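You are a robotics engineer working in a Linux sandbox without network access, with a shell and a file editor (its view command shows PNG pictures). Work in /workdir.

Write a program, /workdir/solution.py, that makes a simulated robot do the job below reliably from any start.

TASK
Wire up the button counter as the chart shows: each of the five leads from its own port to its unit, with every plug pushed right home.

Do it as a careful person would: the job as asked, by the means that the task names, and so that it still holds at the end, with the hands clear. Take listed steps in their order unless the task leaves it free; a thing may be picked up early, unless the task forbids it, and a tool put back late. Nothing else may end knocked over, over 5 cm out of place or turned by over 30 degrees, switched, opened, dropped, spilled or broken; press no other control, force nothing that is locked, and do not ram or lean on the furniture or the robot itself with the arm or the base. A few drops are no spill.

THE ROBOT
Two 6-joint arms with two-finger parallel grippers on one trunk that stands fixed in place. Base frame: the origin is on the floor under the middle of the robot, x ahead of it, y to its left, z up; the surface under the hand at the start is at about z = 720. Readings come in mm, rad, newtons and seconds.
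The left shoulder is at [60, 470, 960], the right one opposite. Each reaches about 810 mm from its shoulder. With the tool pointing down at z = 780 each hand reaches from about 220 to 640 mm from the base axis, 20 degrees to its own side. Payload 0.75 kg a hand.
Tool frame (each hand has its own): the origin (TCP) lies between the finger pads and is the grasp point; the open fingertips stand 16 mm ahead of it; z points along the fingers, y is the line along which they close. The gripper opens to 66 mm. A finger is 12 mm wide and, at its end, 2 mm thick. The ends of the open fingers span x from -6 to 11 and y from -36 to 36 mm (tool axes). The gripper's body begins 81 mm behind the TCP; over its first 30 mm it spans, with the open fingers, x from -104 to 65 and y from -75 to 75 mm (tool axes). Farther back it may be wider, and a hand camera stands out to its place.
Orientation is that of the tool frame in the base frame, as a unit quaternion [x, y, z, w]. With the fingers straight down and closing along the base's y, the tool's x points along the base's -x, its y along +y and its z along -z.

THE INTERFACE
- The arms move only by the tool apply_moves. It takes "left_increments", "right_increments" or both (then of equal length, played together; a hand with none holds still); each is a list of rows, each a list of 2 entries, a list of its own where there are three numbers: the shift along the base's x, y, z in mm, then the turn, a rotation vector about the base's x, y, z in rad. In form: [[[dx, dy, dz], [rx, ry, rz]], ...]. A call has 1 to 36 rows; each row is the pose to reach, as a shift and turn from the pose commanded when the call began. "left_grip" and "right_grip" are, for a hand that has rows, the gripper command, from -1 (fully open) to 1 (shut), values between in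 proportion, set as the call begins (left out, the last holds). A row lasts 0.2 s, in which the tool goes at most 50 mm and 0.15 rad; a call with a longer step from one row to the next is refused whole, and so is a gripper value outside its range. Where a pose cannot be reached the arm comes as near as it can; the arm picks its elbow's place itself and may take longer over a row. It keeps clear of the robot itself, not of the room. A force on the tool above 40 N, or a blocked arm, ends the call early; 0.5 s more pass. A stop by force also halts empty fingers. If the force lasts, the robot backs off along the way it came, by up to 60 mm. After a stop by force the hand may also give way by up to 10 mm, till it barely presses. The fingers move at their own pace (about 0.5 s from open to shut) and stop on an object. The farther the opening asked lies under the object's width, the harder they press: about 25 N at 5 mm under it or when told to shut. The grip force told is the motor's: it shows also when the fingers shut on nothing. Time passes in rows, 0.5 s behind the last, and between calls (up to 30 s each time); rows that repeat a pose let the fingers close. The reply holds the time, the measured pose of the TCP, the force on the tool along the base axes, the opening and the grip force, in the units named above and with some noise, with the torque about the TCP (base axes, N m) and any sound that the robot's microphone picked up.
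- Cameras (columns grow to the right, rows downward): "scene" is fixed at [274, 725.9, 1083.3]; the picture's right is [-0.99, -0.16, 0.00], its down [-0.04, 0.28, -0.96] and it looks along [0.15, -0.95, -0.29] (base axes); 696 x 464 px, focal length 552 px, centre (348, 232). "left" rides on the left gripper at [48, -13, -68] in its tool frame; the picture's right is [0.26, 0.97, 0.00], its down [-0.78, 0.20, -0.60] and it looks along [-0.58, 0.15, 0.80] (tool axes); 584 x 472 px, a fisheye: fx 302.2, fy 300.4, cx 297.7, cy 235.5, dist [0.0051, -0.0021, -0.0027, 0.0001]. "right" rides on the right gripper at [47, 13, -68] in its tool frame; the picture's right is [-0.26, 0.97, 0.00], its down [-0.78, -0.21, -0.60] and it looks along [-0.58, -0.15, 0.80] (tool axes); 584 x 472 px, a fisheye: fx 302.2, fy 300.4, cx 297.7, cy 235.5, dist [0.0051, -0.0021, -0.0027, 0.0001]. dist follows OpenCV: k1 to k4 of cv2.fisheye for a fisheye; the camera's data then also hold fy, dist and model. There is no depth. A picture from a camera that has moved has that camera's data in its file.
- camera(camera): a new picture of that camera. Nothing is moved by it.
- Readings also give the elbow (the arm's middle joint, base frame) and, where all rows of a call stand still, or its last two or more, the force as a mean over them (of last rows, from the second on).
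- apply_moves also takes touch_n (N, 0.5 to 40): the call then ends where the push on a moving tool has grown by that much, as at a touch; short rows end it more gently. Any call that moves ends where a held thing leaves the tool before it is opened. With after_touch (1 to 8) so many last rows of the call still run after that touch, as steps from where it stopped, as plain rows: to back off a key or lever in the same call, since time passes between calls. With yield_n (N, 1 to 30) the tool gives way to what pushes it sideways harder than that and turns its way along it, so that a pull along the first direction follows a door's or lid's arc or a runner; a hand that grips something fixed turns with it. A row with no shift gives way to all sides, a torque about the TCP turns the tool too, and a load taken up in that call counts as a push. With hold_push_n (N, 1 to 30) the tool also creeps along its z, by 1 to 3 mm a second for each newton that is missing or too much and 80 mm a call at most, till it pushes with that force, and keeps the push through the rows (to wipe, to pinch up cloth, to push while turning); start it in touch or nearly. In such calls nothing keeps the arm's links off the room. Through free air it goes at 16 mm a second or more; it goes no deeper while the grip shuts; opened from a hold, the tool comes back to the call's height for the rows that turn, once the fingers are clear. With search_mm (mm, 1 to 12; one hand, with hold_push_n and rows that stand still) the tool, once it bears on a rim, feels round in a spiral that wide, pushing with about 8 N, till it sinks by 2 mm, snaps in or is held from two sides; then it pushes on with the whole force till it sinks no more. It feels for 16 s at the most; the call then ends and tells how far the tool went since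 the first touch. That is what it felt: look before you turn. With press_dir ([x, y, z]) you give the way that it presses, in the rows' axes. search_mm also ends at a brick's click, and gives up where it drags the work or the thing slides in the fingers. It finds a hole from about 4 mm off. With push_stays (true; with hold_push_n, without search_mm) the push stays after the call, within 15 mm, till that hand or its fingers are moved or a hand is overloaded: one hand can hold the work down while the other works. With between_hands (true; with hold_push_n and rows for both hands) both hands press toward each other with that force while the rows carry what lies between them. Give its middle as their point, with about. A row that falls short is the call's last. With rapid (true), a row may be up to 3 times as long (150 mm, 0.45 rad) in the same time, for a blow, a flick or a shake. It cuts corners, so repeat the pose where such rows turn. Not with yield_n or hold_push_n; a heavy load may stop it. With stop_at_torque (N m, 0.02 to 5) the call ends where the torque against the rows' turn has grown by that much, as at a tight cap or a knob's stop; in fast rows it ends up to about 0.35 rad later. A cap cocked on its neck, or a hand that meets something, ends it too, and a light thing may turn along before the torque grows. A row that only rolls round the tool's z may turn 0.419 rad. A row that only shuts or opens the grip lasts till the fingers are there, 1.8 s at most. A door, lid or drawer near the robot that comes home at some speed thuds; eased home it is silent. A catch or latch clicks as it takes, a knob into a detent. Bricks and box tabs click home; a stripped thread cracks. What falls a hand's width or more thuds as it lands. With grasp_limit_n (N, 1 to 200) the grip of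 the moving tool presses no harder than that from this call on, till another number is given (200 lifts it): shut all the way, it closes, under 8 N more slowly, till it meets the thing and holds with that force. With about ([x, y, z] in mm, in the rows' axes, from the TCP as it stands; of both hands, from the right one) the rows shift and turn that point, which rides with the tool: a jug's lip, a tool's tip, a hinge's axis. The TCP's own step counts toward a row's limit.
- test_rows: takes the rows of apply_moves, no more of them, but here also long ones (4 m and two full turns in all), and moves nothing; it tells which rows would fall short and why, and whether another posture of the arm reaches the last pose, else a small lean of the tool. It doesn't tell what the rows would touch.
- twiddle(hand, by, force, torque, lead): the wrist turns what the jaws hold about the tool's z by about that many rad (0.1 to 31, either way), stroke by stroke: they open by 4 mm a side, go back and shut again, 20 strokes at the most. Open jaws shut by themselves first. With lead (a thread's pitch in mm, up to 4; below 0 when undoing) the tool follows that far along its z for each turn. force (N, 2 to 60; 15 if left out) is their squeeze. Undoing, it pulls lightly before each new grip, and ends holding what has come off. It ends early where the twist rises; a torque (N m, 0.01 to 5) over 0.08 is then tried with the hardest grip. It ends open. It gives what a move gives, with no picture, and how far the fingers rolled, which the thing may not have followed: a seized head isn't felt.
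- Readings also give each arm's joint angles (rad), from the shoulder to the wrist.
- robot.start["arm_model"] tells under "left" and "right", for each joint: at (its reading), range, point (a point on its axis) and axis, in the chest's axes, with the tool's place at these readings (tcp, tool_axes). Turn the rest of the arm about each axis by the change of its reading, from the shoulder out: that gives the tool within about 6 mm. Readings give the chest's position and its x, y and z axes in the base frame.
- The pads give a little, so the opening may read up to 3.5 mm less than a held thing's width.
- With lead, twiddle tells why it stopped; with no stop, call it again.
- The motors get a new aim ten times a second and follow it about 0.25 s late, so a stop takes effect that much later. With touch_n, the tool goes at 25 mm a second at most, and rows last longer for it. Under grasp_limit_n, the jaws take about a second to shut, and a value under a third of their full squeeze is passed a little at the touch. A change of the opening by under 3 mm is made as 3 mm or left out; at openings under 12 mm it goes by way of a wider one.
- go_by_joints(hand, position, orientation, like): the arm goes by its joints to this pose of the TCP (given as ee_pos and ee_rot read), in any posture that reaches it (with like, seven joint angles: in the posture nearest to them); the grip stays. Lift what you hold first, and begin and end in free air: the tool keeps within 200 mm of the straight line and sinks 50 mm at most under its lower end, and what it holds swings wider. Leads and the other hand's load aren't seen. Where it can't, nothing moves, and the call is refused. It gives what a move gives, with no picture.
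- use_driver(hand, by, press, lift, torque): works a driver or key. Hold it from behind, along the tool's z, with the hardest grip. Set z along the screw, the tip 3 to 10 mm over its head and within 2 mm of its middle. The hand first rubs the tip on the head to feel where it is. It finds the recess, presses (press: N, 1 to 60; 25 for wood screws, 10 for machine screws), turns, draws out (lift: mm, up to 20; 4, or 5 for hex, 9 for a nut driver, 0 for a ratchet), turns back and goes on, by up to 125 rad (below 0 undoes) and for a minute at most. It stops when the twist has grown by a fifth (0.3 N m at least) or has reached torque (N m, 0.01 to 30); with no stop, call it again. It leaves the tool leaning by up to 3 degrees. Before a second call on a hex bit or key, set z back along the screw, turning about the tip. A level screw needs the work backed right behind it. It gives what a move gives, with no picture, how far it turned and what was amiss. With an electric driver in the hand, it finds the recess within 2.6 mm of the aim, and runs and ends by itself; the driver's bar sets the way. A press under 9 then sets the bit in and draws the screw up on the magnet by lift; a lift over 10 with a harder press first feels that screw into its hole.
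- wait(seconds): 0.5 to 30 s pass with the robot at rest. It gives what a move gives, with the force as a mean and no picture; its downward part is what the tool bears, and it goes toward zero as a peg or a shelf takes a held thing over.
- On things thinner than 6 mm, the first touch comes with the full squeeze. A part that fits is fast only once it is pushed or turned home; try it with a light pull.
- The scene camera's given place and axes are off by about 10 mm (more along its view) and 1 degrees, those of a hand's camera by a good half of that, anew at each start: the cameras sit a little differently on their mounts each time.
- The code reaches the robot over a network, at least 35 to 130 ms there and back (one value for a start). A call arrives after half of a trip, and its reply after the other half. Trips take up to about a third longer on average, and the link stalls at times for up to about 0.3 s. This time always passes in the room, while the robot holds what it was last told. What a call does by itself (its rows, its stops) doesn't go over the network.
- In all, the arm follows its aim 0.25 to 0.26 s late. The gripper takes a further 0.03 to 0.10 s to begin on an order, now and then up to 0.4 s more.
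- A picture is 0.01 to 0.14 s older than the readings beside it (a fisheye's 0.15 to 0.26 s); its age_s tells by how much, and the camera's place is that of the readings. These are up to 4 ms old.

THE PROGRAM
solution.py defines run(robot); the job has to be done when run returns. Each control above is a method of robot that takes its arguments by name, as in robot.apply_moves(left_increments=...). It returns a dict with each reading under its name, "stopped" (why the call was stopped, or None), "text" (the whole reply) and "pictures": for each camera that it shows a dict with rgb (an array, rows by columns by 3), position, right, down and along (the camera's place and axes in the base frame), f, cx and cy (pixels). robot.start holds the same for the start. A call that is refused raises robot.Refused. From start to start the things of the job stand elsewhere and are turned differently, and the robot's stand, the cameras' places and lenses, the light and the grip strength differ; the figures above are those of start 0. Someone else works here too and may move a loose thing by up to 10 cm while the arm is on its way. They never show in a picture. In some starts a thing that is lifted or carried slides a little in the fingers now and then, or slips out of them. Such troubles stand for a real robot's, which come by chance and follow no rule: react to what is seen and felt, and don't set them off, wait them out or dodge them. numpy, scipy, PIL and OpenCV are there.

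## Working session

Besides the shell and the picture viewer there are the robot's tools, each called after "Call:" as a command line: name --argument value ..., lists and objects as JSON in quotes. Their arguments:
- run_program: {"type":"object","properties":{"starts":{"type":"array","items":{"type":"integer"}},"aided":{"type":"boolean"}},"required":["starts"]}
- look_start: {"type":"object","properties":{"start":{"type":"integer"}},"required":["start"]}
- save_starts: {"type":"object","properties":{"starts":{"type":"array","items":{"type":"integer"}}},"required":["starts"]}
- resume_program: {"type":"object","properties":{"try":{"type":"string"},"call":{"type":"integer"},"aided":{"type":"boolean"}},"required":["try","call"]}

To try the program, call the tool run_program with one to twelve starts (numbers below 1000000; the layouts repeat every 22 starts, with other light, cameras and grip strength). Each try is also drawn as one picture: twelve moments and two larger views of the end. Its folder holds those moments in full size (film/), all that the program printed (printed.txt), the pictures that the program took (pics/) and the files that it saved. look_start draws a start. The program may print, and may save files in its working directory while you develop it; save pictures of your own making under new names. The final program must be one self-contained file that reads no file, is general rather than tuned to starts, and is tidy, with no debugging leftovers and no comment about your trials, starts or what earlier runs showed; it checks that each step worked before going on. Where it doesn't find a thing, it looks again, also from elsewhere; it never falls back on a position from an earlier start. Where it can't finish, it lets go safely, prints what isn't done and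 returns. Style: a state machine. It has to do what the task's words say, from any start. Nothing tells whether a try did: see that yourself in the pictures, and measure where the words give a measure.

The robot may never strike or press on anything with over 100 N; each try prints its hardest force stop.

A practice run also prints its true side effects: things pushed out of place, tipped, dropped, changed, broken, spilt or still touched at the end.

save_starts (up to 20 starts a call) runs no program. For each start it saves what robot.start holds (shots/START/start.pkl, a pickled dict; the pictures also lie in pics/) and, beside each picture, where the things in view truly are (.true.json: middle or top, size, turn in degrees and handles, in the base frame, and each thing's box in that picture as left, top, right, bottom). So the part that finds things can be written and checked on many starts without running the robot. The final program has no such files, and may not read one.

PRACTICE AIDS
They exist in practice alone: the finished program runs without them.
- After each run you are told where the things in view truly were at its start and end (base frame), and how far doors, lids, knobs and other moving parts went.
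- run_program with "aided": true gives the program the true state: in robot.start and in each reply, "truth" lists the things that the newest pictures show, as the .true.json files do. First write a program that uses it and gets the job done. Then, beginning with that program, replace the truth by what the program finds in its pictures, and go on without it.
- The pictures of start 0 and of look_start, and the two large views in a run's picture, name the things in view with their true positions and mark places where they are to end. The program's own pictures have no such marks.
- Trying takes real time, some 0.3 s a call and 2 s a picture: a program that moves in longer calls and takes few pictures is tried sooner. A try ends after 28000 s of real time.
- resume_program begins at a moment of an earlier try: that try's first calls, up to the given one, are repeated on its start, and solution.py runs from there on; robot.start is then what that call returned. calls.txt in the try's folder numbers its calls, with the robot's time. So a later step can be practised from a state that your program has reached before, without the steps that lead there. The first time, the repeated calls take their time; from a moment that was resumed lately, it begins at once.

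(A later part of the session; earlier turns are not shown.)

```bash
cd /workdir && cat src/d_plugs.py
```

```text
# ---------------------------------------------------------------- the leads
# Plug frame: the origin is the middle of the body's front, where the pin starts; x runs along the pin.

BODY_LENGTH, BODY_HEIGHT, BODY_ROUNDING, BOOT_END = 31.7, 12.0, 2.4, 42
BODY_MIDDLE = shift(-BODY_LENGTH / 2)
LYING = BODY_HEIGHT / 2 - PORT_HEIGHT

# The stretch of a lead that matters for taking its plug, in mm behind the plug's front.
TRAIL = np.arange(-30, 291)


class Port(NamedTuple):
    name: str
    y: float


class Lead(NamedTuple):
    colour: str
    hue: tuple
    width: float
    pin: float
    keyed: bool
    length: float
    ports: tuple
    height: float = BODY_HEIGHT

    @property
    def on_side(self):
        """The same lead with the shape that its plug has when it lies on its side."""
        return self._replace(width=self.height, height=self.width)


# The wiring as the chart gives it: each lead's two sockets, left one first, with their places along the fronts.
LEADS = [
    Lead("blue", (-0.44, -0.12, 0.56), 12.9, 14, False, 330, (Port("light gate", 195.1), Port("GATE", 80.0))),
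    Lead("red", (0.70, -0.32, -0.38), 12.9, 30, False, 480, (Port("bowl feeder", 344.8), Port("FEEDER", 40.0))),
    Lead("black", (), 12.6, 10, False, 560, (Port("POWER", 0.0), Port("battery", -374.9))),
    Lead("green", (-0.29, 0.44, -0.16), 16.8, 9, True, 440, (Port("PRINT", -40.0), Port("label printer", -268.1))),
    Lead("yellow", (0.44, 0.22, -0.66), 12.9, 14, False, 300, (Port("START", -80.0), Port("start key", -168.1))),
]


def tint(picture, lead, shade=0.6):
    """How much each pixel looks like a lead's colour, from 0 to 1. Black is darker than `shade` of what's around."""
    key = lead.hue or shade
    if key not in picture.tints:
        pixels = picture.rgb[::4, ::4].reshape(-1, 3)
        greyish = pixels[np.ptp(pixels, axis=1) < 0.3 * pixels.max(1)]
        bright = greyish[greyish.sum(1) > np.percentile(greyish.sum(1), 70)]
        light = picture.rgb / np.median(bright, axis=0)
        if lead.hue:
            grey = light.mean(2, keepdims=True)
            chroma, hue = (light - grey) / (grey + 0.05) / np.linalg.norm(lead.hue), unit(np.array(lead.hue))
            along = chroma @ hue
            likeness = (along - 1.6 * np.linalg.norm(chroma - along[..., None] * hue, axis=2) - 0.2) / 0.35
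        else:
            around = cv2.blur(cv2.dilate(light.min(2), np.ones((41, 41))), (21, 21))
            likeness = np.minimum((shade - light.max(2) / np.clip(around, 0.4, 1.1)) / 0.2,
                                  (0.14 - np.ptp(light, axis=2)) / 0.05)
        picture.tints[key] = np.clip(likeness, 0, 1).astype(np.float32)
    return picture.tints[key]


def outline(lead, eye, held):
    """Points on a plug's outline as seen from `eye`, with the outward direction at each."""
    half = np.array([BODY_LENGTH, lead.width, lead.height]) / 2 - BODY_ROUNDING
    middle = BODY_MIDDLE[:3, 3]
    seen_from, points, normals = eye - middle, [], []
    for along, i, j in ((0, 1, 2), (1, 2, 0), (2, 0, 1)):
        for side_i, side_j in ((-1, -1), (-1, 1), (1, -1), (1, 1)):
            if (side_i * seen_from[i] > half[i]) == (side_j * seen_from[j] > half[j]):
                continue
            corner = np.roll([0, side_i, side_j], along) * half
            shares = np.linspace(-0.9, 0.9, 12 if along == 0 else 6)
            if along == 0 and held and side_i * seen_from[1] > 0:
                shares = np.linspace(-1, -0.7, 4)
            if along == 1 and side_j < 0 and side_i < 0:
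                shares = np.array([-1, -0.9, 0.9, 1])
            normal = unit(np.cross(np.eye(3)[along], corner - seen_from))
            normal *= np.sign(normal @ corner)
            points.append(middle + corner + np.outer(shares, np.eye(3)[along] * half) + BODY_ROUNDING * normal)
            normals.append(np.tile(normal, (len(shares), 1)))
    back = np.linspace(5, 9.5, 4)[:, None]
    for normal in unit(np.cross([[1, 0, 0], [-1, 0, 0]], eye)):
        points.append((BODY_LENGTH + back) * [-1, 0, 0] + normal * (4.15 - 0.145 * back))
        normals.append(np.tile(normal, (len(back), 1)))
    return np.vstack(points), np.vstack(normals)


def find_edges(picture, lead, view, points, normals, reach):
    """Seeks the rim of a lead's colour across an outline. Returns pixels, outward directions and which were found."""
    seen = apply(view, points)
    pixels = picture.project(seen)
    along = np.cross(seen, normals @ view[:3, :3].T)
    along = unit(picture.project(seen + 0.2 * unit(along)) - pixels)
    outward = along[:, ::-1] * [-1, 1]
    outward *= np.sign(((picture.project(apply(view, points + 0.2 * normals)) - pixels) * outward).sum(1))[:, None]
    line = pixels[:, None] + np.arange(-reach - 3, reach + 3.1, 0.5)[:, None] * outward[:, None]
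    colour = sum(picture.sample(line + k * along[:, None], picture.rgb) for k in (-1, 0, 1)) / 3
    likeness, grey = picture.sample(line, tint(picture, lead)), colour.mean(2)
    if lead.hue:
        falls = np.clip(2 * (likeness[:, :-12] - likeness[:, 12:]) - 0.4, 0, 1)
    else:
        falls = likeness[:, :-12] * np.clip((grey[:, 12:] - grey[:, :-12]) / (grey[:, :-12] + 10), 0, 1)
    peaks = [summit(row) for row in np.linalg.norm(colour[:, 8:-4] - colour[:, 4:-8], axis=2) * falls]
    offset = np.array([place[0] / 2 - reach for place, _ in peaks])
    found = (np.array([height for _, height in peaks]) > 10) & (np.abs(offset) < reach) & picture.shows(pixels)
    return pixels + offset[:, None] * outward, outward, found


def fit_plug(picture, camera, lead, guess, spread, held=False):
    """Fits a plug's outline in a picture, starting from a guess that is off by about `spread` (mm, degrees).

    Returns its pose, in the frame of `camera` and `guess`, and the share of its outline that was seen there.
    The seventh parameter of the fit is by how many pixels the lens's blur moves all edges outward.
    """
    step, spread = np.zeros(7), np.r_[spread[:3], np.radians(spread[3:]), 0.6 if held else 0.2]

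    def plug(x):
        return guess @ BODY_MIDDLE @ twist(x) @ inv(BODY_MIDDLE)

    scale = picture.focal[0] / np.linalg.norm((inv(camera) @ guess @ BODY_MIDDLE)[:3, 3])
    for reach in np.maximum(np.round(np.array([5, 3.5, 2, 1, 0.6]) * scale), 2):
        view = inv(camera) @ plug(step)
        points, normals = outline(lead, inv(view)[:3, 3], held)
        pixels, outward, found = find_edges(picture, lead, view, points, normals, reach)
        if found.sum() < 8:
            return guess, 0.0
        noise = max(0.8, 0.2 * reach)

        def residuals(x):
            misses = picture.project(apply(inv(camera) @ plug(x), points)) - pixels
            return ((misses * outward).sum(1)[found] + x[6]) / noise

        step, _, misfit = solve(residuals, step, spread, soft=1.0, rounds=3)
    return plug(step), float((misfit * noise < 0.9).sum() / len(points))


def fit_lying(picture, camera, lead, guess, spread):
    """Fits a plug on the table. A flat, keyed one may have been rolled over by the twist in its cable."""
    fits = [fit_plug(picture, camera, lead, guess, spread)]
    if lead.keyed and fits[0][1] < 0.7:
        for shape, roll in ((lead.on_side, 0), (lead, -40), (lead, 40)):
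            fits.append(fit_plug(picture, camera, shape, guess @ turn(0, 0, roll), spread))
    return max(fits, key=lambda fit: fit[1])


def fit_held(picture, lead, hold):
    """Fits a plug that is in the fingers. Returns its pose in the tool and the share of its outline that was seen.

    The opening tells whether it is held on its side, flat or by its edges. A plug that doesn't fit
    where it is expected is sought where it may have slid or tilted to.
    """
    arm, hold = picture.arm, unrolled(hold)
    shape = lead.on_side if arm.width < BODY_HEIGHT - 0.55 else lead
    rolls, give = ((0,), 1) if arm.width < shape.width else ((-35, 35), 12)
    best, most = hold, 0.0
    for slip, pitch in product((0, -7, 7), (0, -15, 15)):
        for roll in rolls:
            guess = hold @ BODY_MIDDLE @ shift(slip) @ turn(0, pitch, roll) @ inv(BODY_MIDDLE)
            pose, share = fit_plug(picture, arm.seat, shape, guess, [1.5, 1.2, 1.2, give, 3, 1], held=True)
            if share > most + (0.08 if slip or pitch else 0) and abs(pose[1, 3]) < 4.5:
                best, most = pose, share
        if most > (0.72 if lead.hue else 0.55):
            break
    return best if lead.keyed and give > 1 else unrolled(best), most


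def unrolled(hold):
    """A plug's pose in the tool as if it lay flat against the pads."""
    return hold @ turn(0, 0, np.degrees(np.arctan2(hold[1, 2], hold[1, 1])))


def fit_seated(picture, lead, home):
    """Fits a plug that is more or less far in the port where its pose would be `home`. None if none is seen there."""
    camera = picture.arm.camera(picture)
    guesses = [home @ shift(-x) @ turn(0, 0, roll)
               for x in range(0, lead.pin, 5) for roll in ((0,) if lead.keyed else (0, 45))]
    pose, share = max((fit_plug(picture, camera, lead, guess, [3, 1, 0.7, 9, 2, 2]) for guess in guesses),
                      key=lambda fit: fit[1])
    return pose if share > 0.4 else None


def end_for_end(picture, camera, pose):
    """Whether a black plug lies the other way round than a pose says: its pin is brighter than its boot."""
    ends = [[[x, 0, 1] for x in range(3, 13)], [[-BODY_LENGTH - x, 0, 1] for x in range(3, 13)]]
    pin, boot = picture.sample(picture.project(apply(inv(camera) @ pose, ends))).mean(1)
    return pin < boot


def draped(picture, lead, hold):
    """Whether another lead lies across a plug that is in the fingers."""
    pixels = picture.project(apply(inv(picture.arm.seat) @ hold, [[[-back, 0, 2] for back in range(42)]]))
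    others = np.max([picture.sample(pixels, tint(picture, other, 0.44)) for other in LEADS if other is not lead], 0)
    return (others * picture.sample(pixels, picture.free) > 0.6).sum() > 2


def plug_pattern(lead, degrees):
    """Weights that answer to a plug seen from above: its colour on body and boot, none beside or before it."""
    y, x = np.meshgrid(*[np.arange(-32, 33.0)] * 2)
    angle = np.radians(degrees)
    along, across = x * np.cos(angle) + y * np.sin(angle), np.abs(y * np.cos(angle) - x * np.sin(angle))
    half = lead.width / 2
    parts = [((np.abs(along) < 14) & (across < half - 1), 0.75), ((along < -17) & (along > -29) & (across < 2.5), 0.25),
             ((np.abs(along) < 28) & (across > half + 2.5) & (across < half + 6), -0.6),
             ((along > 19) & (along < 26) & (across < 4), -0.3)]
    return sum(part * (weight / part.sum()) for part, weight in parts).astype(np.float32)


class Plug:
    """A loose plug as it was last seen. It is not `fitted` if only its lead's colour tells of it."""

    def __init__(self, lead, pose, score=0.0):
        self.lead, self.pose, self.score, self.fitted = lead, pose, score, score > 0
        self.middle = (pose @ BODY_MIDDLE)[:3, 3]
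        height = LYING if self.middle[2] < LYING + 3 else self.middle[2] - 0.5
        self.lying = shift(*self.middle[:2], height) @ turn(heading(pose)) @ inv(BODY_MIDDLE)
        self.flat = height == LYING and abs(pose[2, 0]) < 0.1
        self.inspected = False

    def near(self, point, within):
        return np.linalg.norm(self.middle[:2] - point[:2]) < within

    @property
    def peril(self):
        """0 for a plug that lies well away from the table's near edge, 1 or more for one that may be pushed over it."""
        return np.clip((Table.EDGE + 72 - self.middle[0]) / 25, 0, 1.5)


class Table:
    """What the cameras have shown of the table: a map of each lead's colour in cells of 1 mm, and the loose plugs."""

    CORNER, SIZE = np.array([-340, -620]), (340, 1060)
    EDGE, BOARD_EDGE = -300, -11

    def __init__(self):
        self.cells = np.dstack([*(np.indices(self.SIZE) + self.CORNER[:, None, None]), np.full(self.SIZE, LYING - 1)])
        x, y = self.cells[..., 0], self.cells[..., 1]
        self.top = (self.EDGE < x) & (x < self.BOARD_EDGE) & (-595 < y) & (y < 430)
        self.maps = {lead: np.zeros(self.SIZE, np.float32) for lead in LEADS}
        self.unshaded = {lead: np.zeros(self.SIZE, np.float32) for lead in LEADS}
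        self.patterns = {lead: [plug_pattern(lead, degrees) for degrees in range(0, 360, 10)] for lead in LEADS}
        self.plugs = []

    def read(self, image, points):
        """A map's values at these points."""
        cells = np.float32(points[..., 1::-1] - self.CORNER[::-1])
        return cv2.remap(image, cells.reshape(len(cells), -1, 2), None, cv2.INTER_LINEAR).reshape(cells.shape[:-1])

    def others(self, lead):
        """A map of all leads but one, in which shadows don't pass for the black one."""
        return np.max([self.unshaded[other] for other in LEADS if other is not lead], axis=0)

    def plugs_of(self, lead):
        return [plug for plug in self.plugs if plug.lead is lead]

    def forget(self, lead):
        """A lead has been moved: it has to be found again, and the others looked at before they are taken."""
        self.maps[lead][:] = self.unshaded[lead][:] = 0
        self.plugs = [plug for plug in self.plugs if plug.lead is not lead]
        for plug in self.plugs:
            plug.inspected = False

    def update(self, picture, camera, wanted):
        """Learns from a picture. `wanted` gives the ports that each lead has yet to be plugged into."""
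        rays = self.cells - camera[:3, 3]
        pixels = picture.project(rays @ camera[:3, :3])
        visible = picture.shows(pixels) & (picture.sample(pixels, picture.free) > 0.5)
        visible &= (np.hypot(rays[..., 0], rays[..., 1]) < -1.5 * rays[..., 2]) & (self.cells[..., 0] < -5)
        for lead in LEADS:
            colour = picture.sample(pixels, tint(picture, lead)) * visible
            self.maps[lead][visible] = colour[visible]
            self.unshaded[lead][visible] = (picture.sample(pixels, tint(picture, lead, 0.44)) * self.top)[visible]
            seated = [port for port in lead.ports if port not in wanted[lead]]
            found = self._find(picture, camera, lead, colour, seated) if wanted[lead] else []
            found = [plug for plug in sorted(found, key=lambda plug: -plug.score) if self._whole(plug, visible)]
            found = [plug for i, plug in enumerate(found) if not any(plug.near(p.middle, 16) for p in found[:i])]
            self._merge(lead, found, len(wanted[lead]))

    def _whole(self, plug, visible):
        """Whether both ends of a plug are in view, or its pin's end lies against the board."""
        ends = apply(plug.pose, [[10, 0, 0], [-BODY_LENGTH - 10, 0, 0]])
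        return np.all((self.read(np.float32(visible), ends) > 0.5) | [ends[0, 0] > -7, False])

    def _merge(self, lead, found, count):
        """Keeps the best sightings of a lead's plugs, and forgets those whose colour has gone from their place."""
        for old in self.plugs_of(lead):
            if self.read(self.maps[lead], apply(old.pose, [[-x, 0, 0] for x in range(4, 30, 3)])).mean() > 0.3:
                if old.inspected or not any(old.near(plug.middle, 25) for plug in found):
                    found = [plug for plug in found if not old.near(plug.middle, 25)] + [old]
        found.sort(key=lambda plug: -plug.score)
        self.plugs = [plug for plug in self.plugs if plug.lead is not lead] + found[:count]

    def _find(self, picture, camera, lead, colour, seated):
        """The plugs in one picture's map of a colour, but for those that are seated in a port."""
        thick = cv2.blur(colour, (9, 9)) - 0.6 * cv2.blur(colour, (41, 41))
        padded, eye, spread = np.pad(colour, 46), camera[:3, 3], [4, 4, 1.5, 6, 4, 9]
        for _ in range(8):
            row, column = np.unravel_index(np.argmax(thick), thick.shape)
            if thick[row, column] < 0.4:
                break
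            cv2.circle(thick, (int(column), int(row)), 18, 0, -1)
            patch = padded[row:row + 93, column:column + 93]
            place, likeness = summit(np.array([cv2.matchTemplate(patch, p, cv2.TM_CCORR) for p in self.patterns[lead]]))
            middle = np.r_[self.CORNER + [row, column] + place[1:] - 14, LYING]
            aloft = middle + (eye - middle) * LYING / (LYING - eye[2])
            if likeness < 0.5 or any(np.hypot(aloft[0] + 18, aloft[1] - port.y) < 20 for port in seated):
                continue
            guess = shift(*middle) @ turn(10 * place[0]) @ inv(BODY_MIDDLE)
            pose, share = fit_lying(picture, camera, lead, guess, spread)
            if not lead.hue and end_for_end(picture, camera, pose):
                pose, share = fit_lying(picture, camera, lead, pose @ shift(-BODY_LENGTH) @ turn(180), spread)
            if share > 0.5 and likeness + share > 1.2:
                yield Plug(lead, pose, likeness + share)

    def trail(self, plug):
        """Follows a lead from its plug. Returns a point and the direction toward the plug for each mm in TRAIL."""
        ridge, bends = cv2.GaussianBlur(self.maps[plug.lead], (0, 0), 1.5), np.array([0, -1, 1, -2, 2, -4, 4]) * 0.07
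        straight = apply(plug.lying, [[-back, 0, 0] for back in range(TRAIL[0], 41 if plug.fitted else 11, 5)])
        paths = np.c_[straight[:, :2], np.full(len(straight), np.radians(heading(plug.lying)))][None]
        scores, knots = np.zeros(1), np.arange(TRAIL[0], TRAIL[-1] + 5, 5)
        while paths.shape[1] < len(knots):
            angles = paths[:, -1, 2:] + bends
            steps = np.dstack([paths[:, -1, :1] - 5 * np.cos(angles), paths[:, -1, 1:2] - 5 * np.sin(angles), angles])
            gains = (scores[:, None] + self.read(ridge, steps) - 3 * bends ** 2).ravel()
            best = np.argsort(-gains)[:60]
            paths, scores = np.hstack([paths[best // len(bends)], steps.reshape(-1, 1, 3)[best]]), gains[best]
        x, y, angle = (np.interp(TRAIL, knots, values) for values in paths[0].T)
        angle = np.convolve(np.pad(angle, 7, "edge"), np.ones(15) / 15, "valid")
        return np.c_[x, y], np.c_[np.cos(angle), np.sin(angle)]

    def align(self, lead, spot):
        """Shifts and turns a pose onto the nearest stretch of a lead. Returns it, or None if there is none."""
        along, across = np.meshgrid(np.arange(-12, 13, 3), [0, -7, 7], indexing="ij")
        stretch, options = np.dstack([along, across, 0 * along]), []
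        for y, yaw in product(range(-22, 23), range(-40, 41, 8)):
            pose = spot @ shift(0, y) @ turn(yaw)
            middle, *flanks = self.read(self.maps[lead], apply(pose, stretch)).mean(0)
            options.append((middle - max(flanks) - abs(y) / 100 - abs(yaw) / 400, pose))
        score, pose = max(options, key=lambda option: option[0])
        return pose if score > 0.3 else None

    def trace_end(self, lead, known=None):
        """Follows a lead's colour from a known point, across short breaks, and takes its end for a hidden plug."""
        colour, places, end = self.unshaded[lead], self.cells[..., :2], None
        _, labels, sizes, _ = cv2.connectedComponentsWithStats(np.uint8(colour - cv2.blur(colour, (25, 25)) > 0.3))
        cable = np.uint8((sizes[labels, cv2.CC_STAT_AREA] > 50) & (labels > 0))
        left = cv2.dilate(cable, np.ones((13, 13)))
        known = places.reshape(-1, 2)[np.argmax(cable)] if known is None else known[:2]
        front = left & (np.linalg.norm(places - known, axis=2) < 70)
        while front.any():
            left, end = left - front, front
            front = left & cv2.dilate(end, np.ones((7, 7)))
            if not front.any():
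                front = left & cv2.dilate(end, np.ones((71, 71)))
        if end is not None:
            tip = places[end > 0].mean(0)
            near = places[cable > 0][np.argsort(np.linalg.norm(places[cable > 0] - tip, axis=1))[:120]]
            x, y = near[:15].mean(0) - near.mean(0)
            self.plugs.append(Plug(lead, shift(*near[:15].mean(0), LYING) @ turn(np.degrees(np.arctan2(y, x)))))
```

```bash
cd /workdir && cat src/e_plan.py
```

```text
# ---------------------------------------------------------------- choosing what to take, and how

class Grasp(NamedTuple):
    """A way to take a lying plug: how far behind its front, how the hand is turned (degrees), and
    how far the fingertips stay above the table. A high grasp passes over cables that lie beside the plug."""

    back: int
    lean: float
    roll: float
    flip: float
    clear: float

    @property
    def by_cable(self):
        return self.back > BODY_LENGTH

    @property
    def firm(self):
        """Whether a plug that is held this way can be pushed into a port."""
        return 10 < self.back < 21 and abs(self.roll) + self.lean / 2 < 28 and not self.flip and self.clear < 2

    @property
    def cost(self):
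        return ((0.5 + self.back / 150 if self.by_cable else abs(self.back - 15) / 14)
                + abs(self.lean - 20) / 50 + (self.roll / 18) ** 2 + self.flip / 180
                + (self.clear > 2) * (0.5 + self.lean / 30))

    def opening(self, lead):
        return 20 if self.by_cable else lead.width + (7 if self.roll else 10)

    def tool(self, lead, spot):
        """The tool's pose for a spot on a lead; the spot's x points toward the pin."""
        pose = turn(self.flip, 0, self.roll) @ turn(0, 180 - self.lean)
        lowest = apply(pose, np.vstack(fingers(self.opening(lead))))[:, 2].min()
        return spot @ pose @ shift(z=(self.clear - BODY_HEIGHT / 2 - lowest) / pose[2, 2])


GRASPS = [Grasp(*choice) for choice in (
    *product((15, 11, 20, 5, 26), (4, 11, 18, 26, 34), (0, -10, 10, -15, 15, -20, 20), (0, 180), (0.7,)),
    *product((15, 11, 20, 5, 26), (4, 11, 18), (0,), (0, 180), (5.2,)),
    *product(range(50, 231, 12), (4, 18, 34), (0,), (0, 180), (-0.3,)))]


class Plan(NamedTuple):
    """A plug to take at a spot, and the slide along the table that frees it from under other leads.

    Its cable is likely to stay at the `pivot`, so much `tail` behind the boot. Unless the plug
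    goes `direct` to its port, it is only to be laid down somewhere handier.
    """

    plug: Plug
    port: Port
    grasp: Grasp
    spot: np.ndarray
    slide: np.ndarray
    pivot: np.ndarray
    tail: float
    arm: Arm = None
    direct: bool = False

    @property
    def tool(self):
        return self.grasp.tool(self.plug.lead, self.spot)


def squared(hold, grasp):
    """A plug's pose in the tool once the pads have centred it and turned it flat against them."""
    spot, side = (hold @ shift(-grasp.back))[:3, 3] * [1, 0, 1], np.array([0, -1 if grasp.flip else 1, 0])
    along = unit(hold[:3, 0] * [1, 0, 1])
    return pose_of(np.array([along, side, np.cross(along, side)]).T, spot) @ shift(grasp.back)


def gripped_well(hold, highest):
    """Whether the pads bear on the middle of a plug's body, at most so far above its axis."""
    x, _, z = apply(inv(hold), [3, 0, 14])
    return -26 < x < -10 and z < highest


def at_port(port, x=0.0, y=0.0, z=0.0, roll=0.0):
    """A plug's pose that is so far from home in a port."""
    return shift(x, port.y + y, z) @ turn(0, 0, roll)


def showing(lead, port, roll):
    """Where a plug is held in front of its port to be measured, with the bare table behind it."""
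    return at_port(port, -lead.pin - 95, 0, 28, roll)


def best_roll(arm, lead, port, hold):
    """The handiest roll about the pin for putting in a plug that has the pose `hold` in the tool, with its cost."""
    options = [(np.inf, 0)]
    for roll in (0,) if lead.keyed else (0, -15, 15, -30, 30):
        tools = [pose @ inv(hold) for pose in (at_port(port, roll=roll), showing(lead, port, roll))]
        strain = max(arm.strain(tools[0]), arm.strain(tools[1]) - 0.3)
        if strain < 1 and not collides(tools[0], lead.width):
            options.append((1.5 * strain ** 2 + abs(roll) / 60, roll))
    return min(options)


def course(lead, first, second, stiffness):
    """Points on the curve that a lead is likely to take between plugs at two poses; the second one may give way."""
    t, back, boot = np.linspace(0, 1, 40)[:, None], [-1, 0, 0], [-BOOT_END, 0, 0]
    weights = np.c_[(1 - t) ** 3, 3 * t * (1 - t) ** 2, 3 * t ** 2 * (1 - t), t ** 3]
    for reach in range(40, 500, 10):
        curve = weights @ np.vstack([apply(first, np.outer([0, reach], back) + boot),
                                     apply(second, np.outer([stiffness * reach, 0], back) + boot)])[:, :2]
        if np.linalg.norm(np.diff(curve, axis=0), axis=1).sum() > lead.length - 20:
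            break
    return curve


class Planner:
    """Weighs the ways to take each loose plug.

    The counter's own ports are served first, so that no lead closes a loop over the plugs that lie before them.
    A plug near the table's edge is taken before its lead's other end, whose move could push it over,
    and one that lies below other leads' ports before their plugs bar the way to it.
    """

    MOVING_COST, UNIT_PORT_COST = 3.0, 3.5

    def __init__(self, arms, table, wanted):
        self.arms, self.table, self.wanted = arms, table, wanted
        self.setbacks, self.port_costs, self.left = [], {}, []

    def _partner(self, plug):
        return next((other for other in self.table.plugs_of(plug.lead) if other is not plug), None)

    def _port(self, plug):
        """The port that a plug belongs in: the left plug of a lead goes to its left port."""
        ports, partner = self.wanted[plug.lead], self._partner(plug)
        divide = partner.middle[1] if partner else np.mean([port.y for port in ports])
        return ports[0] if plug.middle[1] > divide else ports[-1]

    def _port_cost(self, arm, lead, port, lean):
        if (arm, port, lean) not in self.port_costs:
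            hold = inv(shift(-15) @ turn(0, 180 - lean) @ shift(z=-15))
            self.port_costs[arm, port, lean] = best_roll(arm, lead, port, hold)[0]
        return self.port_costs[arm, port, lean]

    def _hindrance(self, plug, port):
        """What it costs to serve a port now: its lead may come to lie on loose plugs, or across their way."""
        lead, partner = plug.lead, self._partner(plug)
        if partner:
            curve = course(lead, at_port(port), partner.lying, 0.4)[:30]
        else:
            curve = course(lead, *map(at_port, lead.ports), 1)
        cost = self.UNIT_PORT_COST * (abs(port.y) > 100) + max(0, Table.EDGE + 20 - curve[:, 0].min()) / 30
        cost += (4 * partner.peril if partner else 0) - 3 * plug.peril
        empty = [socket for other in LEADS if other is not lead for socket in self.wanted[other]]
        if any(abs(plug.middle[1] - socket.y) < 80 for socket in empty):
            cost -= 6 * np.clip((plug.middle[0] + 70) / 25, 0, 1)
        for other in self.table.plugs:
            if other.lead is not lead:
                body = apply(other.lying, [[[0, 0, 0]], [[-25, 0, 0]], [[-50, 0, 0]]])[..., :2]
                cost += 2 * np.exp(-(np.linalg.norm(curve - body, axis=2).min() / 35) ** 2)
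                cost += 0.4 * ((other.middle[1] - port.y) * (self._port(other).y - port.y) < 0)
        return cost

    def _clutter(self, lead, points, directions):
        """For each mm along a trail: other leads beside the plug or its cable, those over it, and its own colour."""
        across = np.arange(-16, 17)
        strip = points[:, None] + across[:, None] * (directions[:, None, ::-1] * [-1, 1])
        others = np.clip(2 * cv2.blur(self.table.read(self.table.others(lead), strip), (3, 3)) - 0.8, 0, 1)
        own = self.table.read(self.table.maps[lead], strip)
        beside = (others * (np.abs(across) < np.where(TRAIL > BOOT_END, 12, lead.width / 2 + 7)[:, None])).max(1)
        over = (others[:, 15:18].mean(1) > np.maximum(0.4, own[:, 15:18].mean(1))) & (TRAIL > -lead.pin)
        return beside, over, own[:, 13:20].max(1)

    def _ways(self, plug, port):
        """The ways to take a plug, each with the risk that it snags and how much other leads lie beside the grasp."""
        points, directions = self.table.trail(plug)
        beside, over, own = self._clutter(plug.lead, points, directions)
        crossings = TRAIL[over]
        for back, grasps in groupby(GRASPS, lambda grasp: grasp.back):
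            zone, index = np.abs(TRAIL - back) < 11, back - TRAIL[0]
            if back < BODY_LENGTH and plug.fitted:
                spot = plug.lying @ shift(-back)
            elif back > BODY_LENGTH and own[zone].mean() > 0.6:
                spot = shift(*points[index], LYING) @ turn(np.degrees(np.arctan2(*directions[index, ::-1])))
            else:
                continue
            ahead, behind = crossings[crossings < back - 9], crossings[crossings >= back - 9].min(initial=999) - back
            length = ahead.max() + plug.lead.pin + 12 if len(ahead) else 20 * (behind > 120)
            length = min(length, 130) if plug.fitted else 110
            slid = spot[:2, 3] - length * spot[:2, 0]
            slid[0] = np.clip(slid[0], min(spot[0, 3], Table.EDGE + 30), -60 if length > 20 else max(spot[0, 3], -60))
            snag = 5 * np.clip(1.3 - (behind - length) / 80, 0, 1) + 3 * (behind < 11) + length / 150
            snag += max(0, Table.EDGE + 22 - spot[0, 3]) / 2
            slide, pivot = np.r_[slid - spot[:2, 3], 0], min(back + np.clip(behind, 100, 190), TRAIL[-1])
            for grasp in grasps:
                plan = Plan(plug, port, grasp, spot, slide, points[pivot - TRAIL[0]], pivot - BOOT_END)
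                yield plan, snag, beside[zone].mean() * (0.25 if grasp.clear > 2 else 1)

    def _options(self, plug, busy):
        """The plans for one plug, with their costs short of what the arm's reach adds."""
        lead, port = plug.lead, self._port(plug)
        setbacks = [old.grasp for old in self.setbacks if old.plug.lead is lead and old.plug.near(plug.middle, 25)]
        order = self._hindrance(plug, port) + 2 * (not plug.fitted) - 0.5 * plug.inspected
        for way, snag, clutter in self._ways(plug, port):
            grasp = way.grasp
            cost = order + grasp.cost + snag + 4 * clutter
            cost += sum(0.3 + 1.2 * (abs(old.back - grasp.back) < 14) + 0.5 * (old == grasp) for old in setbacks)
            for arm in self.arms:
                plan, switch = way._replace(arm=arm), 0.3 * (arm is not busy)
                yield cost + switch + self.MOVING_COST, plan
                if grasp.firm and plug.flat and clutter < 0.15:
                    yield cost + switch + self._port_cost(arm, lead, port, grasp.lean), plan._replace(direct=True)

    def _reach_cost(self, arm, tool, opening):
        seated = [[-BODY_LENGTH - 12, 0, port.y - 7, port.y + 7, 6]
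                  for lead in LEADS for port in lead.ports if port not in self.wanted[lead]]
        obstacles, above = np.vstack([OBSTACLES, *seated]), tool @ shift(z=-90)
        if collides(tool, opening, obstacles) or collides(above, 50):
            return np.inf
        strain = arm.strain(tool)
        return np.inf if strain > 1 or arm.strain(above) > 1.3 else strain ** 2

    def choose(self, busy):
        """The cheapest plan, or None. `busy` is the arm that is at work already."""
        options = [option for plug in self.table.plugs for option in self._options(plug, busy)]
        best, least = None, np.inf
        for cost, plan in sorted(options, key=lambda option: option[0]):
            if cost >= least:
                break
            cost += self._reach_cost(plan.arm, plan.tool, plan.grasp.opening(plan.plug.lead))
            if cost < least and self._reach_cost(plan.arm, shift(*plan.slide) @ plan.tool, 12) < np.inf:
                best, least = plan, cost
        return best

    def place(self, plan, hold, lifted):
        """A clear place for a held plug, near the pose it was lifted from, where it can be taken to a port; or None."""
        lead, table, here = plan.plug.lead, self.table, (lifted @ BODY_MIDDLE)[:2, 3]
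        room = cv2.distanceTransform(np.uint8(cv2.blur(table.others(lead), (3, 3)) < 0.4), cv2.DIST_L2, 3)
        anchors = [np.array([-50, port.y]) for port in lead.ports if port not in self.wanted[lead]]
        self.left.append((lead, plan.plug.middle[:2]))
        options, trailing = [], np.clip((plan.grasp.back - 60) / 50, 0, 1)
        for x, y, yaw in product(range(-240, -69, 20), range(-480, 361, 20), range(-120, 121, 20)):
            pose = shift(x, y, LYING) @ turn(yaw) @ inv(BODY_MIDDLE)
            axis = apply(pose, [[-back, 0, 0] for back in range(-lead.pin, max(plan.grasp.back, 70), 10)])
            stretch = sum(max(0, np.linalg.norm(axis[-1, :2] - anchor) + 100 - lead.length) for anchor in anchors)
            cost = np.clip(28 - table.read(room, axis), 0, None).max() / 6 + stretch / 20
            cost += np.hypot(*([x, y] - here)) / 150 + abs(heading(inv(lifted) @ pose)) / 120 + abs(x + 140) / 200
            cost += trailing * self._drag_cost(plan, pose) + (1 - trailing) * self._kink_cost(plan, pose)
            cost += sum(1.5 for other, place in self.left if other is lead and np.hypot(*([x, y] - place)) < 25)
            options.append((cost, pose))
        best, least = None, np.inf
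        for cost, pose in sorted(options, key=lambda option: option[0]):
            if cost >= least:
                break
            cost += self._reach_cost(plan.arm, pose @ inv(hold), 30)
            if cost < least:
                cost += self._next_cost(lead, plan.port, pose)
            if cost < least:
                best, least = pose, cost
        return best

    @staticmethod
    def _drag_cost(plan, pose):
        """A plug that is held far back on its cable only trails: how far a pose is from one it can be drawn to."""
        hand, back = apply(pose, [-plan.grasp.back, 0, 0]), plan.grasp.back
        pull = plan.plug.middle - hand
        return (np.linalg.norm(hand + back * unit(pull) - pose[:3, 3]) + 2 * max(0, back - np.linalg.norm(pull))) / 25

    @staticmethod
    def _kink_cost(plan, pose):
        """A cable that is pushed back or sharply bent rears up and rolls its plug, which is bad for a keyed one."""
        chord = apply(pose, [-BOOT_END, 0, 0])[:2] - plan.pivot
        bend = np.degrees(np.arccos(unit(chord) @ pose[:2, 0]))
        cost = max(0, bend - 25) / 30 + max(0, 0.9 * plan.tail - np.linalg.norm(chord)) / 40
        return cost * (1 if plan.plug.lead.keyed else 0.3)

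    def _next_cost(self, lead, port, pose):
        """How handy a plug that lies at a pose is to put into its port."""
        costs = [4.0]
        for arm, lean in product(self.arms, (11, 26)):
            cost = self._port_cost(arm, lead, port, lean)
            if cost < min(costs):
                tool = Grasp(15, lean, 0, 0, 0.7).tool(lead, pose @ shift(-15))
                costs.append(cost + 2 * self._reach_cost(arm, tool, lead.width + 10))
        return min(costs)
```

```bash
cd /workdir && cat src/f_job.py
```

```text
# ---------------------------------------------------------------- the job

# Poses of the hands (x, y, z, yaw, lean): for learning the arms' errors from the print, and for overlooking the table.
TOURS = {
    "right": [(-110, -40, 60, 0, 42), (-90, -60, 40, 75, 25), (-90, -150, 60, 5, 35),
              (-80, -40, 40, -45, 25), (-70, -10, 25, 10, 35), (-70, -270, 60, -10, 25)],
    "left": [(-110, 130, 60, -15, 42), (-90, 110, 40, -65, 25), (-80, 200, 70, -5, 38),
             (-80, 160, 40, 25, 30), (-70, 100, 25, -10, 38), (-70, 300, 60, -10, 35)],
}
OVERLOOKS = [(x, y, 210, 0, lean) for y in (-330, -60, 230) for x, lean in ((-150, 10), (-240, 0))]

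# Where a pin is aimed, try after try, in steps of what its socket forgives.
AIMS = [(0, 0), (0, 0), (0, 1), (0, -1), (1, 0), (-1, 0), (0.7, 1.7), (-0.7, -1.7), (-0.7, 1.7), (0.7, -1.7)]

# How a plug is worked in, row by row, as a lift and a roll (degrees): a round one is twisted, a keyed one rocked.
TWIST = [(-1, 4), (-1, 7), (0, 3), (1, -4), (1, -7), (0, -3), (0, 0)]
ROCK = [(-2, 0), (-2, 0), (2, 0), (2, 0), (-2, 0), (-2, 0), (2, 0), (2, 0), (0, 0)]
STILL = [(0, 0)] * 2


class Seating:
    """A plug that is in a port: how to hold and see it, the push that snapped it home, and how far it stands out."""

    def __init__(self, plan, hold, roll):
        lean = np.degrees(np.arcsin(hold[2, 0]))
        self.plan, self.hold, self.roll = plan, inv(shift(-17) @ turn(0, 180 - lean) @ shift(z=-13)), roll
        self.view = shift(-5, 0, 5) @ at_port(plan.port, roll=roll) @ inv(self.hold) @ shift(z=-60)
        self.snap_force, self.gap, self.pushes = None, 0.0, 0
        self.home = self.checked = self.strained = False


class Job:
    """The state machine. Each state is a method that returns the next one."""

    MOST_STEPS, MOST_CHOICES, MOST_BLIND_SURVEYS, MOST_PUSHES = 600, 110, 4, 5
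    HARDEST_PUSH, HARDEST_AT_RIM = 25.0, 16.0

    def __init__(self, robot):
        self.rig, self.table = Rig(robot), Table()
        self.wanted, self.seatings = {lead: list(lead.ports) for lead in LEADS}, {}
        self.planner = Planner(self.rig.arms, self.table, self.wanted)
        self.arm, self.focus, self.blind_surveys = self.rig.arms[1], np.array([-150, 230]), 0
        # The plug at hand: its pose in the tool, the tool's pose where it was lifted, and how putting it in goes.
        self.plan = self.hold = self.lifted = self.aim = self.snap_force = None
        self.roll = self.misses = self.choices = 0

    def run(self):
        state = self.calibrate
        for _ in range(self.MOST_STEPS):
            try:
                state = state()
            except self.rig.robot.Refused as refusal:
                print("A call was refused:", refusal)
                state = self.recover
            if state is None:
                break
        self.finish()

    # -- helpers

    @property
    def lead(self):
        return self.plan.plug.lead

    def park(self):
        self.arm.travel(hand_pose(-200, 70 + 400 * self.arm.sign, 170, 0, 25), opening=66)

    def use(self, arm):
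        """One arm works at a time, while the other waits at its own side."""
        if arm is not self.arm:
            self.park()
            self.arm = arm
        return arm

    def look_at_table(self):
        picture = self.arm.look()
        self.table.update(picture, self.arm.camera(picture), self.wanted)
        return picture

    def confirm(self, point):
        """Whether a plug of the lead at hand is known to lie at a point; it then counts as inspected."""
        seen = [plug for plug in self.table.plugs_of(self.lead) if plug.near(point, 25)]
        for plug in seen:
            plug.inspected = True
        return bool(seen)

    def holds_plug(self):
        return self.arm.width > BODY_HEIGHT - 2.5

    def holds_upright(self):
        """Whether a plug is held, and a keyed one not on its side."""
        return self.arm.width > self.lead.width - 3

    def holds_anything(self):
        return self.arm.width > 0.35

    def let_go(self):
        """Opens the fingers a little and draws them off along their length."""
        self.arm.grip(max(self.arm.width, self.lead.width) + 10)
        self.arm.move(self.arm.pose @ shift(z=-60))

    def lay(self, tool):
        """Lays what is held on the table with the tool at about this pose, and looks where the plug has got to."""
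        arm = self.arm
        tool = shift(z=max(0.5, 1 - PORT_HEIGHT - apply(tool, np.vstack(fingers(30)))[:, 2].min())) @ tool
        self.focus = (tool @ self.hold @ BODY_MIDDLE)[:2, 3]
        if not arm.travel(shift(z=25) @ tool, height=40) and self.holds_anything():
            return False
        arm.move(tool)
        self.let_go()
        arm.move(tool @ shift(z=-90), opening=50)
        self.look_at_table()
        self.confirm(self.focus)
        return True

    def setback(self):
        self.planner.setbacks.append(self.plan)

    def note_tug(self):
        """What was carried has caught on something, so any plug that was home may have been pulled."""
        for seating in self.seatings.values():
            seating.strained = True

    def tip(self):
        """Where the held plug's tip is: how deep in the port, and how far (y, z) aside of its middle."""
        return apply(self.arm.pose @ self.hold, [self.lead.pin, 0, 0]) - [0, self.plan.port.y, 0]

    def on_line(self):
        return self.holds_plug() and np.linalg.norm(self.tip()[1:]) < 5.8

    def tool_at(self, depth, y=0.0, z=0.0, roll=0.0):
        """The tool's pose that puts the held plug's tip there."""
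        return at_port(self.plan.port, depth - self.lead.pin, y, z, self.roll + roll) @ inv(self.hold)

    def press(self, force, still=False, aim=(0, 0)):
        """Pushes the held plug on, and listens for its snap. Returns how deep it is."""
        depth, motion = max(self.tip()[0], 0) + 1, STILL if still else ROCK if self.lead.keyed else TWIST
        poses = [self.tool_at(depth, aim[0], aim[1] + lift, roll) for lift, roll in motion]
        self.arm.press(poses, [0, self.plan.port.y, 0], force)
        if self.arm.reply.get("heard") and self.tip()[0] > self.lead.pin - 5:
            self.snap_force = self.snap_force or force
        return self.tip()[0]

    def ease_off(self):
        self.arm.press([self.arm.pose], [0, self.plan.port.y, 0], 0)

    def seated(self):
        """The pose of the plug in the port at hand by a new picture, or None if none is seen there."""
        picture = self.arm.look()
        self.rig.sight(picture)
        return fit_seated(picture, self.lead, at_port(self.plan.port, roll=self.roll))

    # -- states

    def calibrate(self):
        """Each hand looks at the units' print from several sides, and again from elsewhere if it sees too little."""
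        for arm in self.rig.arms:
            self.use(arm)
            for offset in (shift(), shift(-25, -20 * arm.sign, 15), shift(-10, 30 * arm.sign, 30)):
                if len(arm.sightings) < Arm.SIGHTINGS_NEEDED:
                    for view in TOURS[arm.side]:
                        arm.travel(offset @ hand_pose(*view), height=0, opening=66)
                        self.rig.sight(arm.look())
            if len(arm.sightings) < Arm.SIGHTINGS_NEEDED:
                print("The counter and its units were not found.")
                return None
        return self.survey

    def survey(self):
        """Overlooks the table till all loose plugs are known; a hidden one is sought along its cable.

        Each survey that follows a fruitless one looks from other places.
        """
        offset = shift(0, 45 * (-1) ** self.blind_surveys, -60) if self.blind_surveys else shift()
        yaw = 25 * ((self.blind_surveys + 1) // 2) * (-1) ** self.blind_surveys
        for x, y, z, _, lean in sorted(OVERLOOKS, key=lambda view: np.hypot(*(view[:2] - self.focus))):
            if len(self.table.plugs) == sum(map(len, self.wanted.values())):
                break
            self.use(self.rig.arms[int(y > 100)]).travel(offset @ hand_pose(x, y, z, yaw, lean), opening=66)
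            self.look_at_table()
        for lead, ports in self.wanted.items():
            known = [plug.middle for plug in self.table.plugs_of(lead)]
            known += [np.array([-70, port.y]) for port in lead.ports if port not in ports]
            if len(known) < 2:
                self.table.trace_end(lead, *known)
        return self.choose

    def choose(self):
        self.choices += 1
        patient = self.choices <= self.MOST_CHOICES and self.blind_surveys <= self.MOST_BLIND_SURVEYS
        if not (patient and any(self.wanted.values())):
            return self.check
        plan = self.planner.choose(self.arm)
        if plan is None:
            self.blind_surveys += 1
            for lead in LEADS:
                self.table.forget(lead)
            return self.survey
        self.plan, self.focus = plan, plan.plug.middle[:2]
        return self.approach if plan.plug.inspected else self.inspect

    def inspect(self):
        """Looks at the chosen plug from above: is it still there, and what lies around it?"""
        plug = self.plan.plug
        self.table.plugs[self.table.plugs.index(plug)] = Plug(plug.lead, plug.lying)
        if not self.use(self.plan.arm).travel(self.plan.tool @ shift(z=-90), opening=50):
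            self.setback()
            return self.survey
        self.rig.sight(self.look_at_table())
        if self.confirm(plug.middle):
            return self.choose
        self.setback()
        return self.survey

    def approach(self):
        """Comes down toward the plug or its cable, and corrects the aim by a close look."""
        plug, grasp, arm = self.plan.plug, self.plan.grasp, self.use(self.plan.arm)
        plug.inspected = False
        arm.travel(self.plan.tool @ shift(z=-90), opening=grasp.opening(self.lead))
        for height in (80, 45) if grasp.by_cable else (35,):
            arm.move(self.plan.tool @ shift(z=-height))
            if grasp.by_cable:
                self.look_at_table()
                spot = self.table.align(self.lead, self.plan.spot)
            else:
                picture = arm.look()
                pose, share = fit_lying(picture, arm.camera(picture), self.lead, plug.pose, [2, 2, 1.5, 6, 3, 4])
                spot = Plug(self.lead, pose).lying @ shift(-grasp.back) if share > 0.35 else None
            if spot is None or collides(grasp.tool(self.lead, spot) @ shift(z=-3), 0):
                self.setback()
                arm.move(self.plan.tool @ shift(z=-90))
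                return self.survey
            self.plan = self.plan._replace(spot=spot)
        return self.grasp

    def grasp(self):
        """Sets the fingers down on both sides, shuts them and checks what they have got."""
        arm, lead, grasp, tool = self.arm, self.lead, self.plan.grasp, self.plan.tool
        for height in (22, 10, 0):
            arm.move(tool @ shift(z=-height))
        if arm.pose[2, 3] - tool[2, 3] > 1:
            arm.move(shift(z=-0.5) @ tool)
        shut = arm.pose[2, 3] - tool[2, 3] < 7 and arm.grip(0) and arm.width < np.hypot(lead.width, BODY_HEIGHT)
        if not (shut and (self.holds_anything() if grasp.by_cable else self.holds_plug())):
            self.setback()
            self.let_go()
            return self.survey
        self.hold = squared(inv(arm.pose) @ self.plan.spot @ shift(grasp.back), grasp)
        alone = self.plan.direct or arm.width < lead.width - 0.4 and not (grasp.by_cable or grasp.flip)
        self.plan = self.plan._replace(direct=alone and self.holds_upright() and gripped_well(self.hold, 4))
        for seating in self.seatings.values():
            seating.checked = False
        self.table.forget(lead)
        return self.lift

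    def lift(self):
        """Draws the plug from under any lead that lies on it, raises it, and looks whether it came free."""
        arm, tool = self.arm, self.plan.tool
        self.lifted, self.misses = shift(*self.plan.slide) @ tool, 0
        arm.move(shift(z=5) @ tool)
        if not arm.travel(shift(z=6) @ self.lifted, height=-50):
            self.lifted = tool
            return self.put_back
        if not arm.travel(shift(z=75 if self.plan.direct else 55) @ self.lifted, height=-50):
            return self.put_back
        if self.holds_plug() and not self.plan.grasp.by_cable and draped(arm.look(), self.lead, self.hold):
            return self.put_back
        return self.present if self.plan.direct else self.set_down

    def present(self):
        """Holds the plug in front of its port and measures how it sits in the fingers."""
        arm, lead, port = self.arm, self.lead, self.plan.port
        cost, self.roll = best_roll(arm, lead, port, self.hold)
        if cost == np.inf or self.misses == len(AIMS) or not self.holds_upright():
            return self.set_down
        if not arm.travel(showing(lead, port, self.roll) @ inv(self.hold), height=0 if self.misses else 45):
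            return self.put_back
        hold, share = fit_held(arm.look(), lead, self.hold)
        if share < 0.3 or not self.holds_upright():
            return self.set_down
        self.hold = hold
        fit = gripped_well(hold, 5) and arm.strain(self.tool_at(lead.pin)) < 1.2
        return self.line_up if fit and not collides(self.tool_at(lead.pin - 4), lead.width) else self.set_down

    def line_up(self):
        """Brings the pin up to the socket."""
        arm, forgiven = self.arm, 1.2 if self.lead.keyed else 2.0
        self.aim = np.array(AIMS[self.misses]) * forgiven
        target = self.aim.astype(float)
        arm.move(self.tool_at(-45, target[0], target[1] + 5), self.tool_at(-24, *target))
        if not arm.reached(self.tool_at(-24)):
            return self.put_back
        self.rig.sight(arm.look())
        for again in range(4):
            for depth in (-24, -13, -3)[not again:]:
                arm.move(self.tool_at(depth, *target))
            miss = self.tip()[1:] - self.aim
            if np.linalg.norm(miss) < forgiven / 2 or not self.holds_plug():
                break
            target = np.clip(target - 0.7 * miss, -10, 10)
        self.snap_force = None
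        return self.enter if self.on_line() else self.back_off

    def enter(self):
        """Feels with a light push whether the pin goes in."""
        for force, least in ((4, -np.inf), (7, -np.inf), (8, 1.7), (11, 2.5), (14, 3.5)):
            depth = self.press(force, force < 8 or force == 8 and self.lead.keyed, self.aim)
            if depth < least or not self.on_line():
                return self.back_off
            if depth > 4.5:
                break
        return self.push

    def push(self):
        """Works the plug in, harder whenever it stalls, till it snaps home; one more push then beds it."""
        seating, depth, force, stalls = self.seatings.get(self.plan.port), self.tip()[0], 10.0, 0
        hardest = self.HARDEST_PUSH
        if seating and seating.snap_force and seating.gap < 5:
            force, stalls = seating.snap_force, 1
            hardest = min(hardest, force + (3 if seating.gap < 2 else 6))
        while not self.snap_force and stalls < 3 and depth < self.lead.pin + 4 and self.on_line():
            gain = self.press(force) - depth
            depth += gain
            if gain < 1.5 and not self.snap_force:
                limit = hardest if seating or depth > self.lead.pin - 7 else self.HARDEST_AT_RIM
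                stalls += force >= limit and gain < 0.7
                force = min(force + 3, limit)
        if self.snap_force:
            self.press(force)
        return self.release if self.snap_force or seating else self.back_off

    def back_off(self):
        """Draws a plug back that didn't snap home. One that resists this or has left the fingers may be in its port."""
        self.ease_off()
        if self.holds_plug():
            self.arm.move(shift(-max(self.tip()[0], 0) - 18) @ self.arm.pose)
        self.misses += 1
        return self.present if self.tip()[0] < 1 and self.holds_plug() else self.release

    def release(self):
        """Eases off, lets go and looks whether the plug is home."""
        arm, lead, port = self.arm, self.lead, self.plan.port
        self.ease_off()
        if port in self.wanted[lead]:
            self.wanted[lead].remove(port)
            self.seatings[port] = Seating(self.plan, self.hold, self.roll)
        seating, held, felt = self.seatings[port], self.holds_plug(), np.clip(lead.pin - self.tip()[0], 0, lead.pin)
        self.let_go()
        arm.move(seating.view, opening=50)
        pose = self.seated()
        if pose is None and not held and seating.pushes:
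            self.wanted[lead] = [other for other in lead.ports if other is port or other in self.wanted[lead]]
            del self.seatings[port]
            return self.recover
        seating.gap, seating.pushes = felt if pose is None else -pose[0, 3], seating.pushes + 1
        seating.snap_force = self.snap_force or seating.snap_force
        near = 3 if seating.snap_force else 0.8 if seating.pushes > 1 else -np.inf
        seating.home, seating.strained = seating.gap < near and (held or pose is not None), False
        self.focus, self.blind_surveys = np.array([-150, np.mean([other.y for other in lead.ports])]), 0
        return self.survey if seating.home or seating.pushes >= self.MOST_PUSHES else self.reseat

    def reseat(self):
        """Takes hold of a plug that may stand out of its port, to push it again."""
        seating = self.seatings[self.plan.port]
        self.hold, self.snap_force = seating.hold, None
        arm, tool = self.use(self.plan.arm), self.tool_at(self.lead.pin - seating.gap)
        arm.travel(tool @ shift(z=-50), opening=self.lead.width + 12)
        for height in (25, 12, 0):
            arm.move(tool @ shift(z=-height))
        arm.grip(0)
        return self.push if self.holds_plug() else self.release

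    def set_down(self):
        """Lays the held plug on a clear spot, to be taken anew. A keyed one that is on its side is tipped over."""
        if not self.holds_anything():
            return self.put_back
        if self.holds_plug() and not self.holds_upright():
            self.hold = unrolled(self.hold) @ turn(0, 0, 45 * (-1) ** len(self.planner.left))
        place = self.planner.place(self.plan, self.hold, self.lifted @ self.hold)
        return self.survey if place is not None and self.lay(place @ inv(self.hold)) else self.put_back

    def put_back(self):
        """Returns a plug that has caught on something to where it was lifted, which takes the strain off."""
        self.setback()
        self.note_tug()
        return self.survey if self.holds_anything() and self.lay(self.lifted) else self.recover

    def recover(self):
        """After a plug was lost from the fingers: gets clear and seeks it."""
        self.focus = self.arm.pose[:2, 3]
        self.arm.grip(max(self.arm.width + 8, 26))
        self.arm.move(shift(z=max(0, 70 - self.arm.pose[2, 3])) @ self.arm.pose)
        if self.plan:
            self.table.forget(self.lead)
        return self.survey

    def check(self):
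        """Looks at every port once more, since a plug may have been pulled; in any doubt it is pushed again."""
        for port, seating in sorted(self.seatings.items(), key=lambda item: (item[1].plan.arm.sign, item[0].y)):
            if seating.checked:
                continue
            seating.checked, self.plan, self.roll = True, seating.plan, seating.roll
            self.use(seating.plan.arm).travel(seating.view, height=40, opening=50)
            pose = self.seated()
            seating.gap = 0.0 if pose is None else -pose[0, 3]
            seating.home = not (pose is None or seating.strained) and seating.gap < 1 and abs(heading(pose)) < 3
            if not seating.home:
                return self.reseat
        return None

    def finish(self):
        if self.arm.squeeze > 5 and self.holds_anything():
            self.ease_off()
            if self.tip()[0] < 1:
                self.lay(self.lifted)
            if self.arm.squeeze > 5:
                self.let_go()
        self.park()
        missing = [f"{lead.colour} lead at {port.name}" for lead in LEADS for port in lead.ports
                   if port not in self.seatings or not self.seatings[port].home]
        print("Not pushed home: " + ", ".join(missing) if missing else "All five leads are plugged in.")


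def run(robot):
    Job(robot).run()
```

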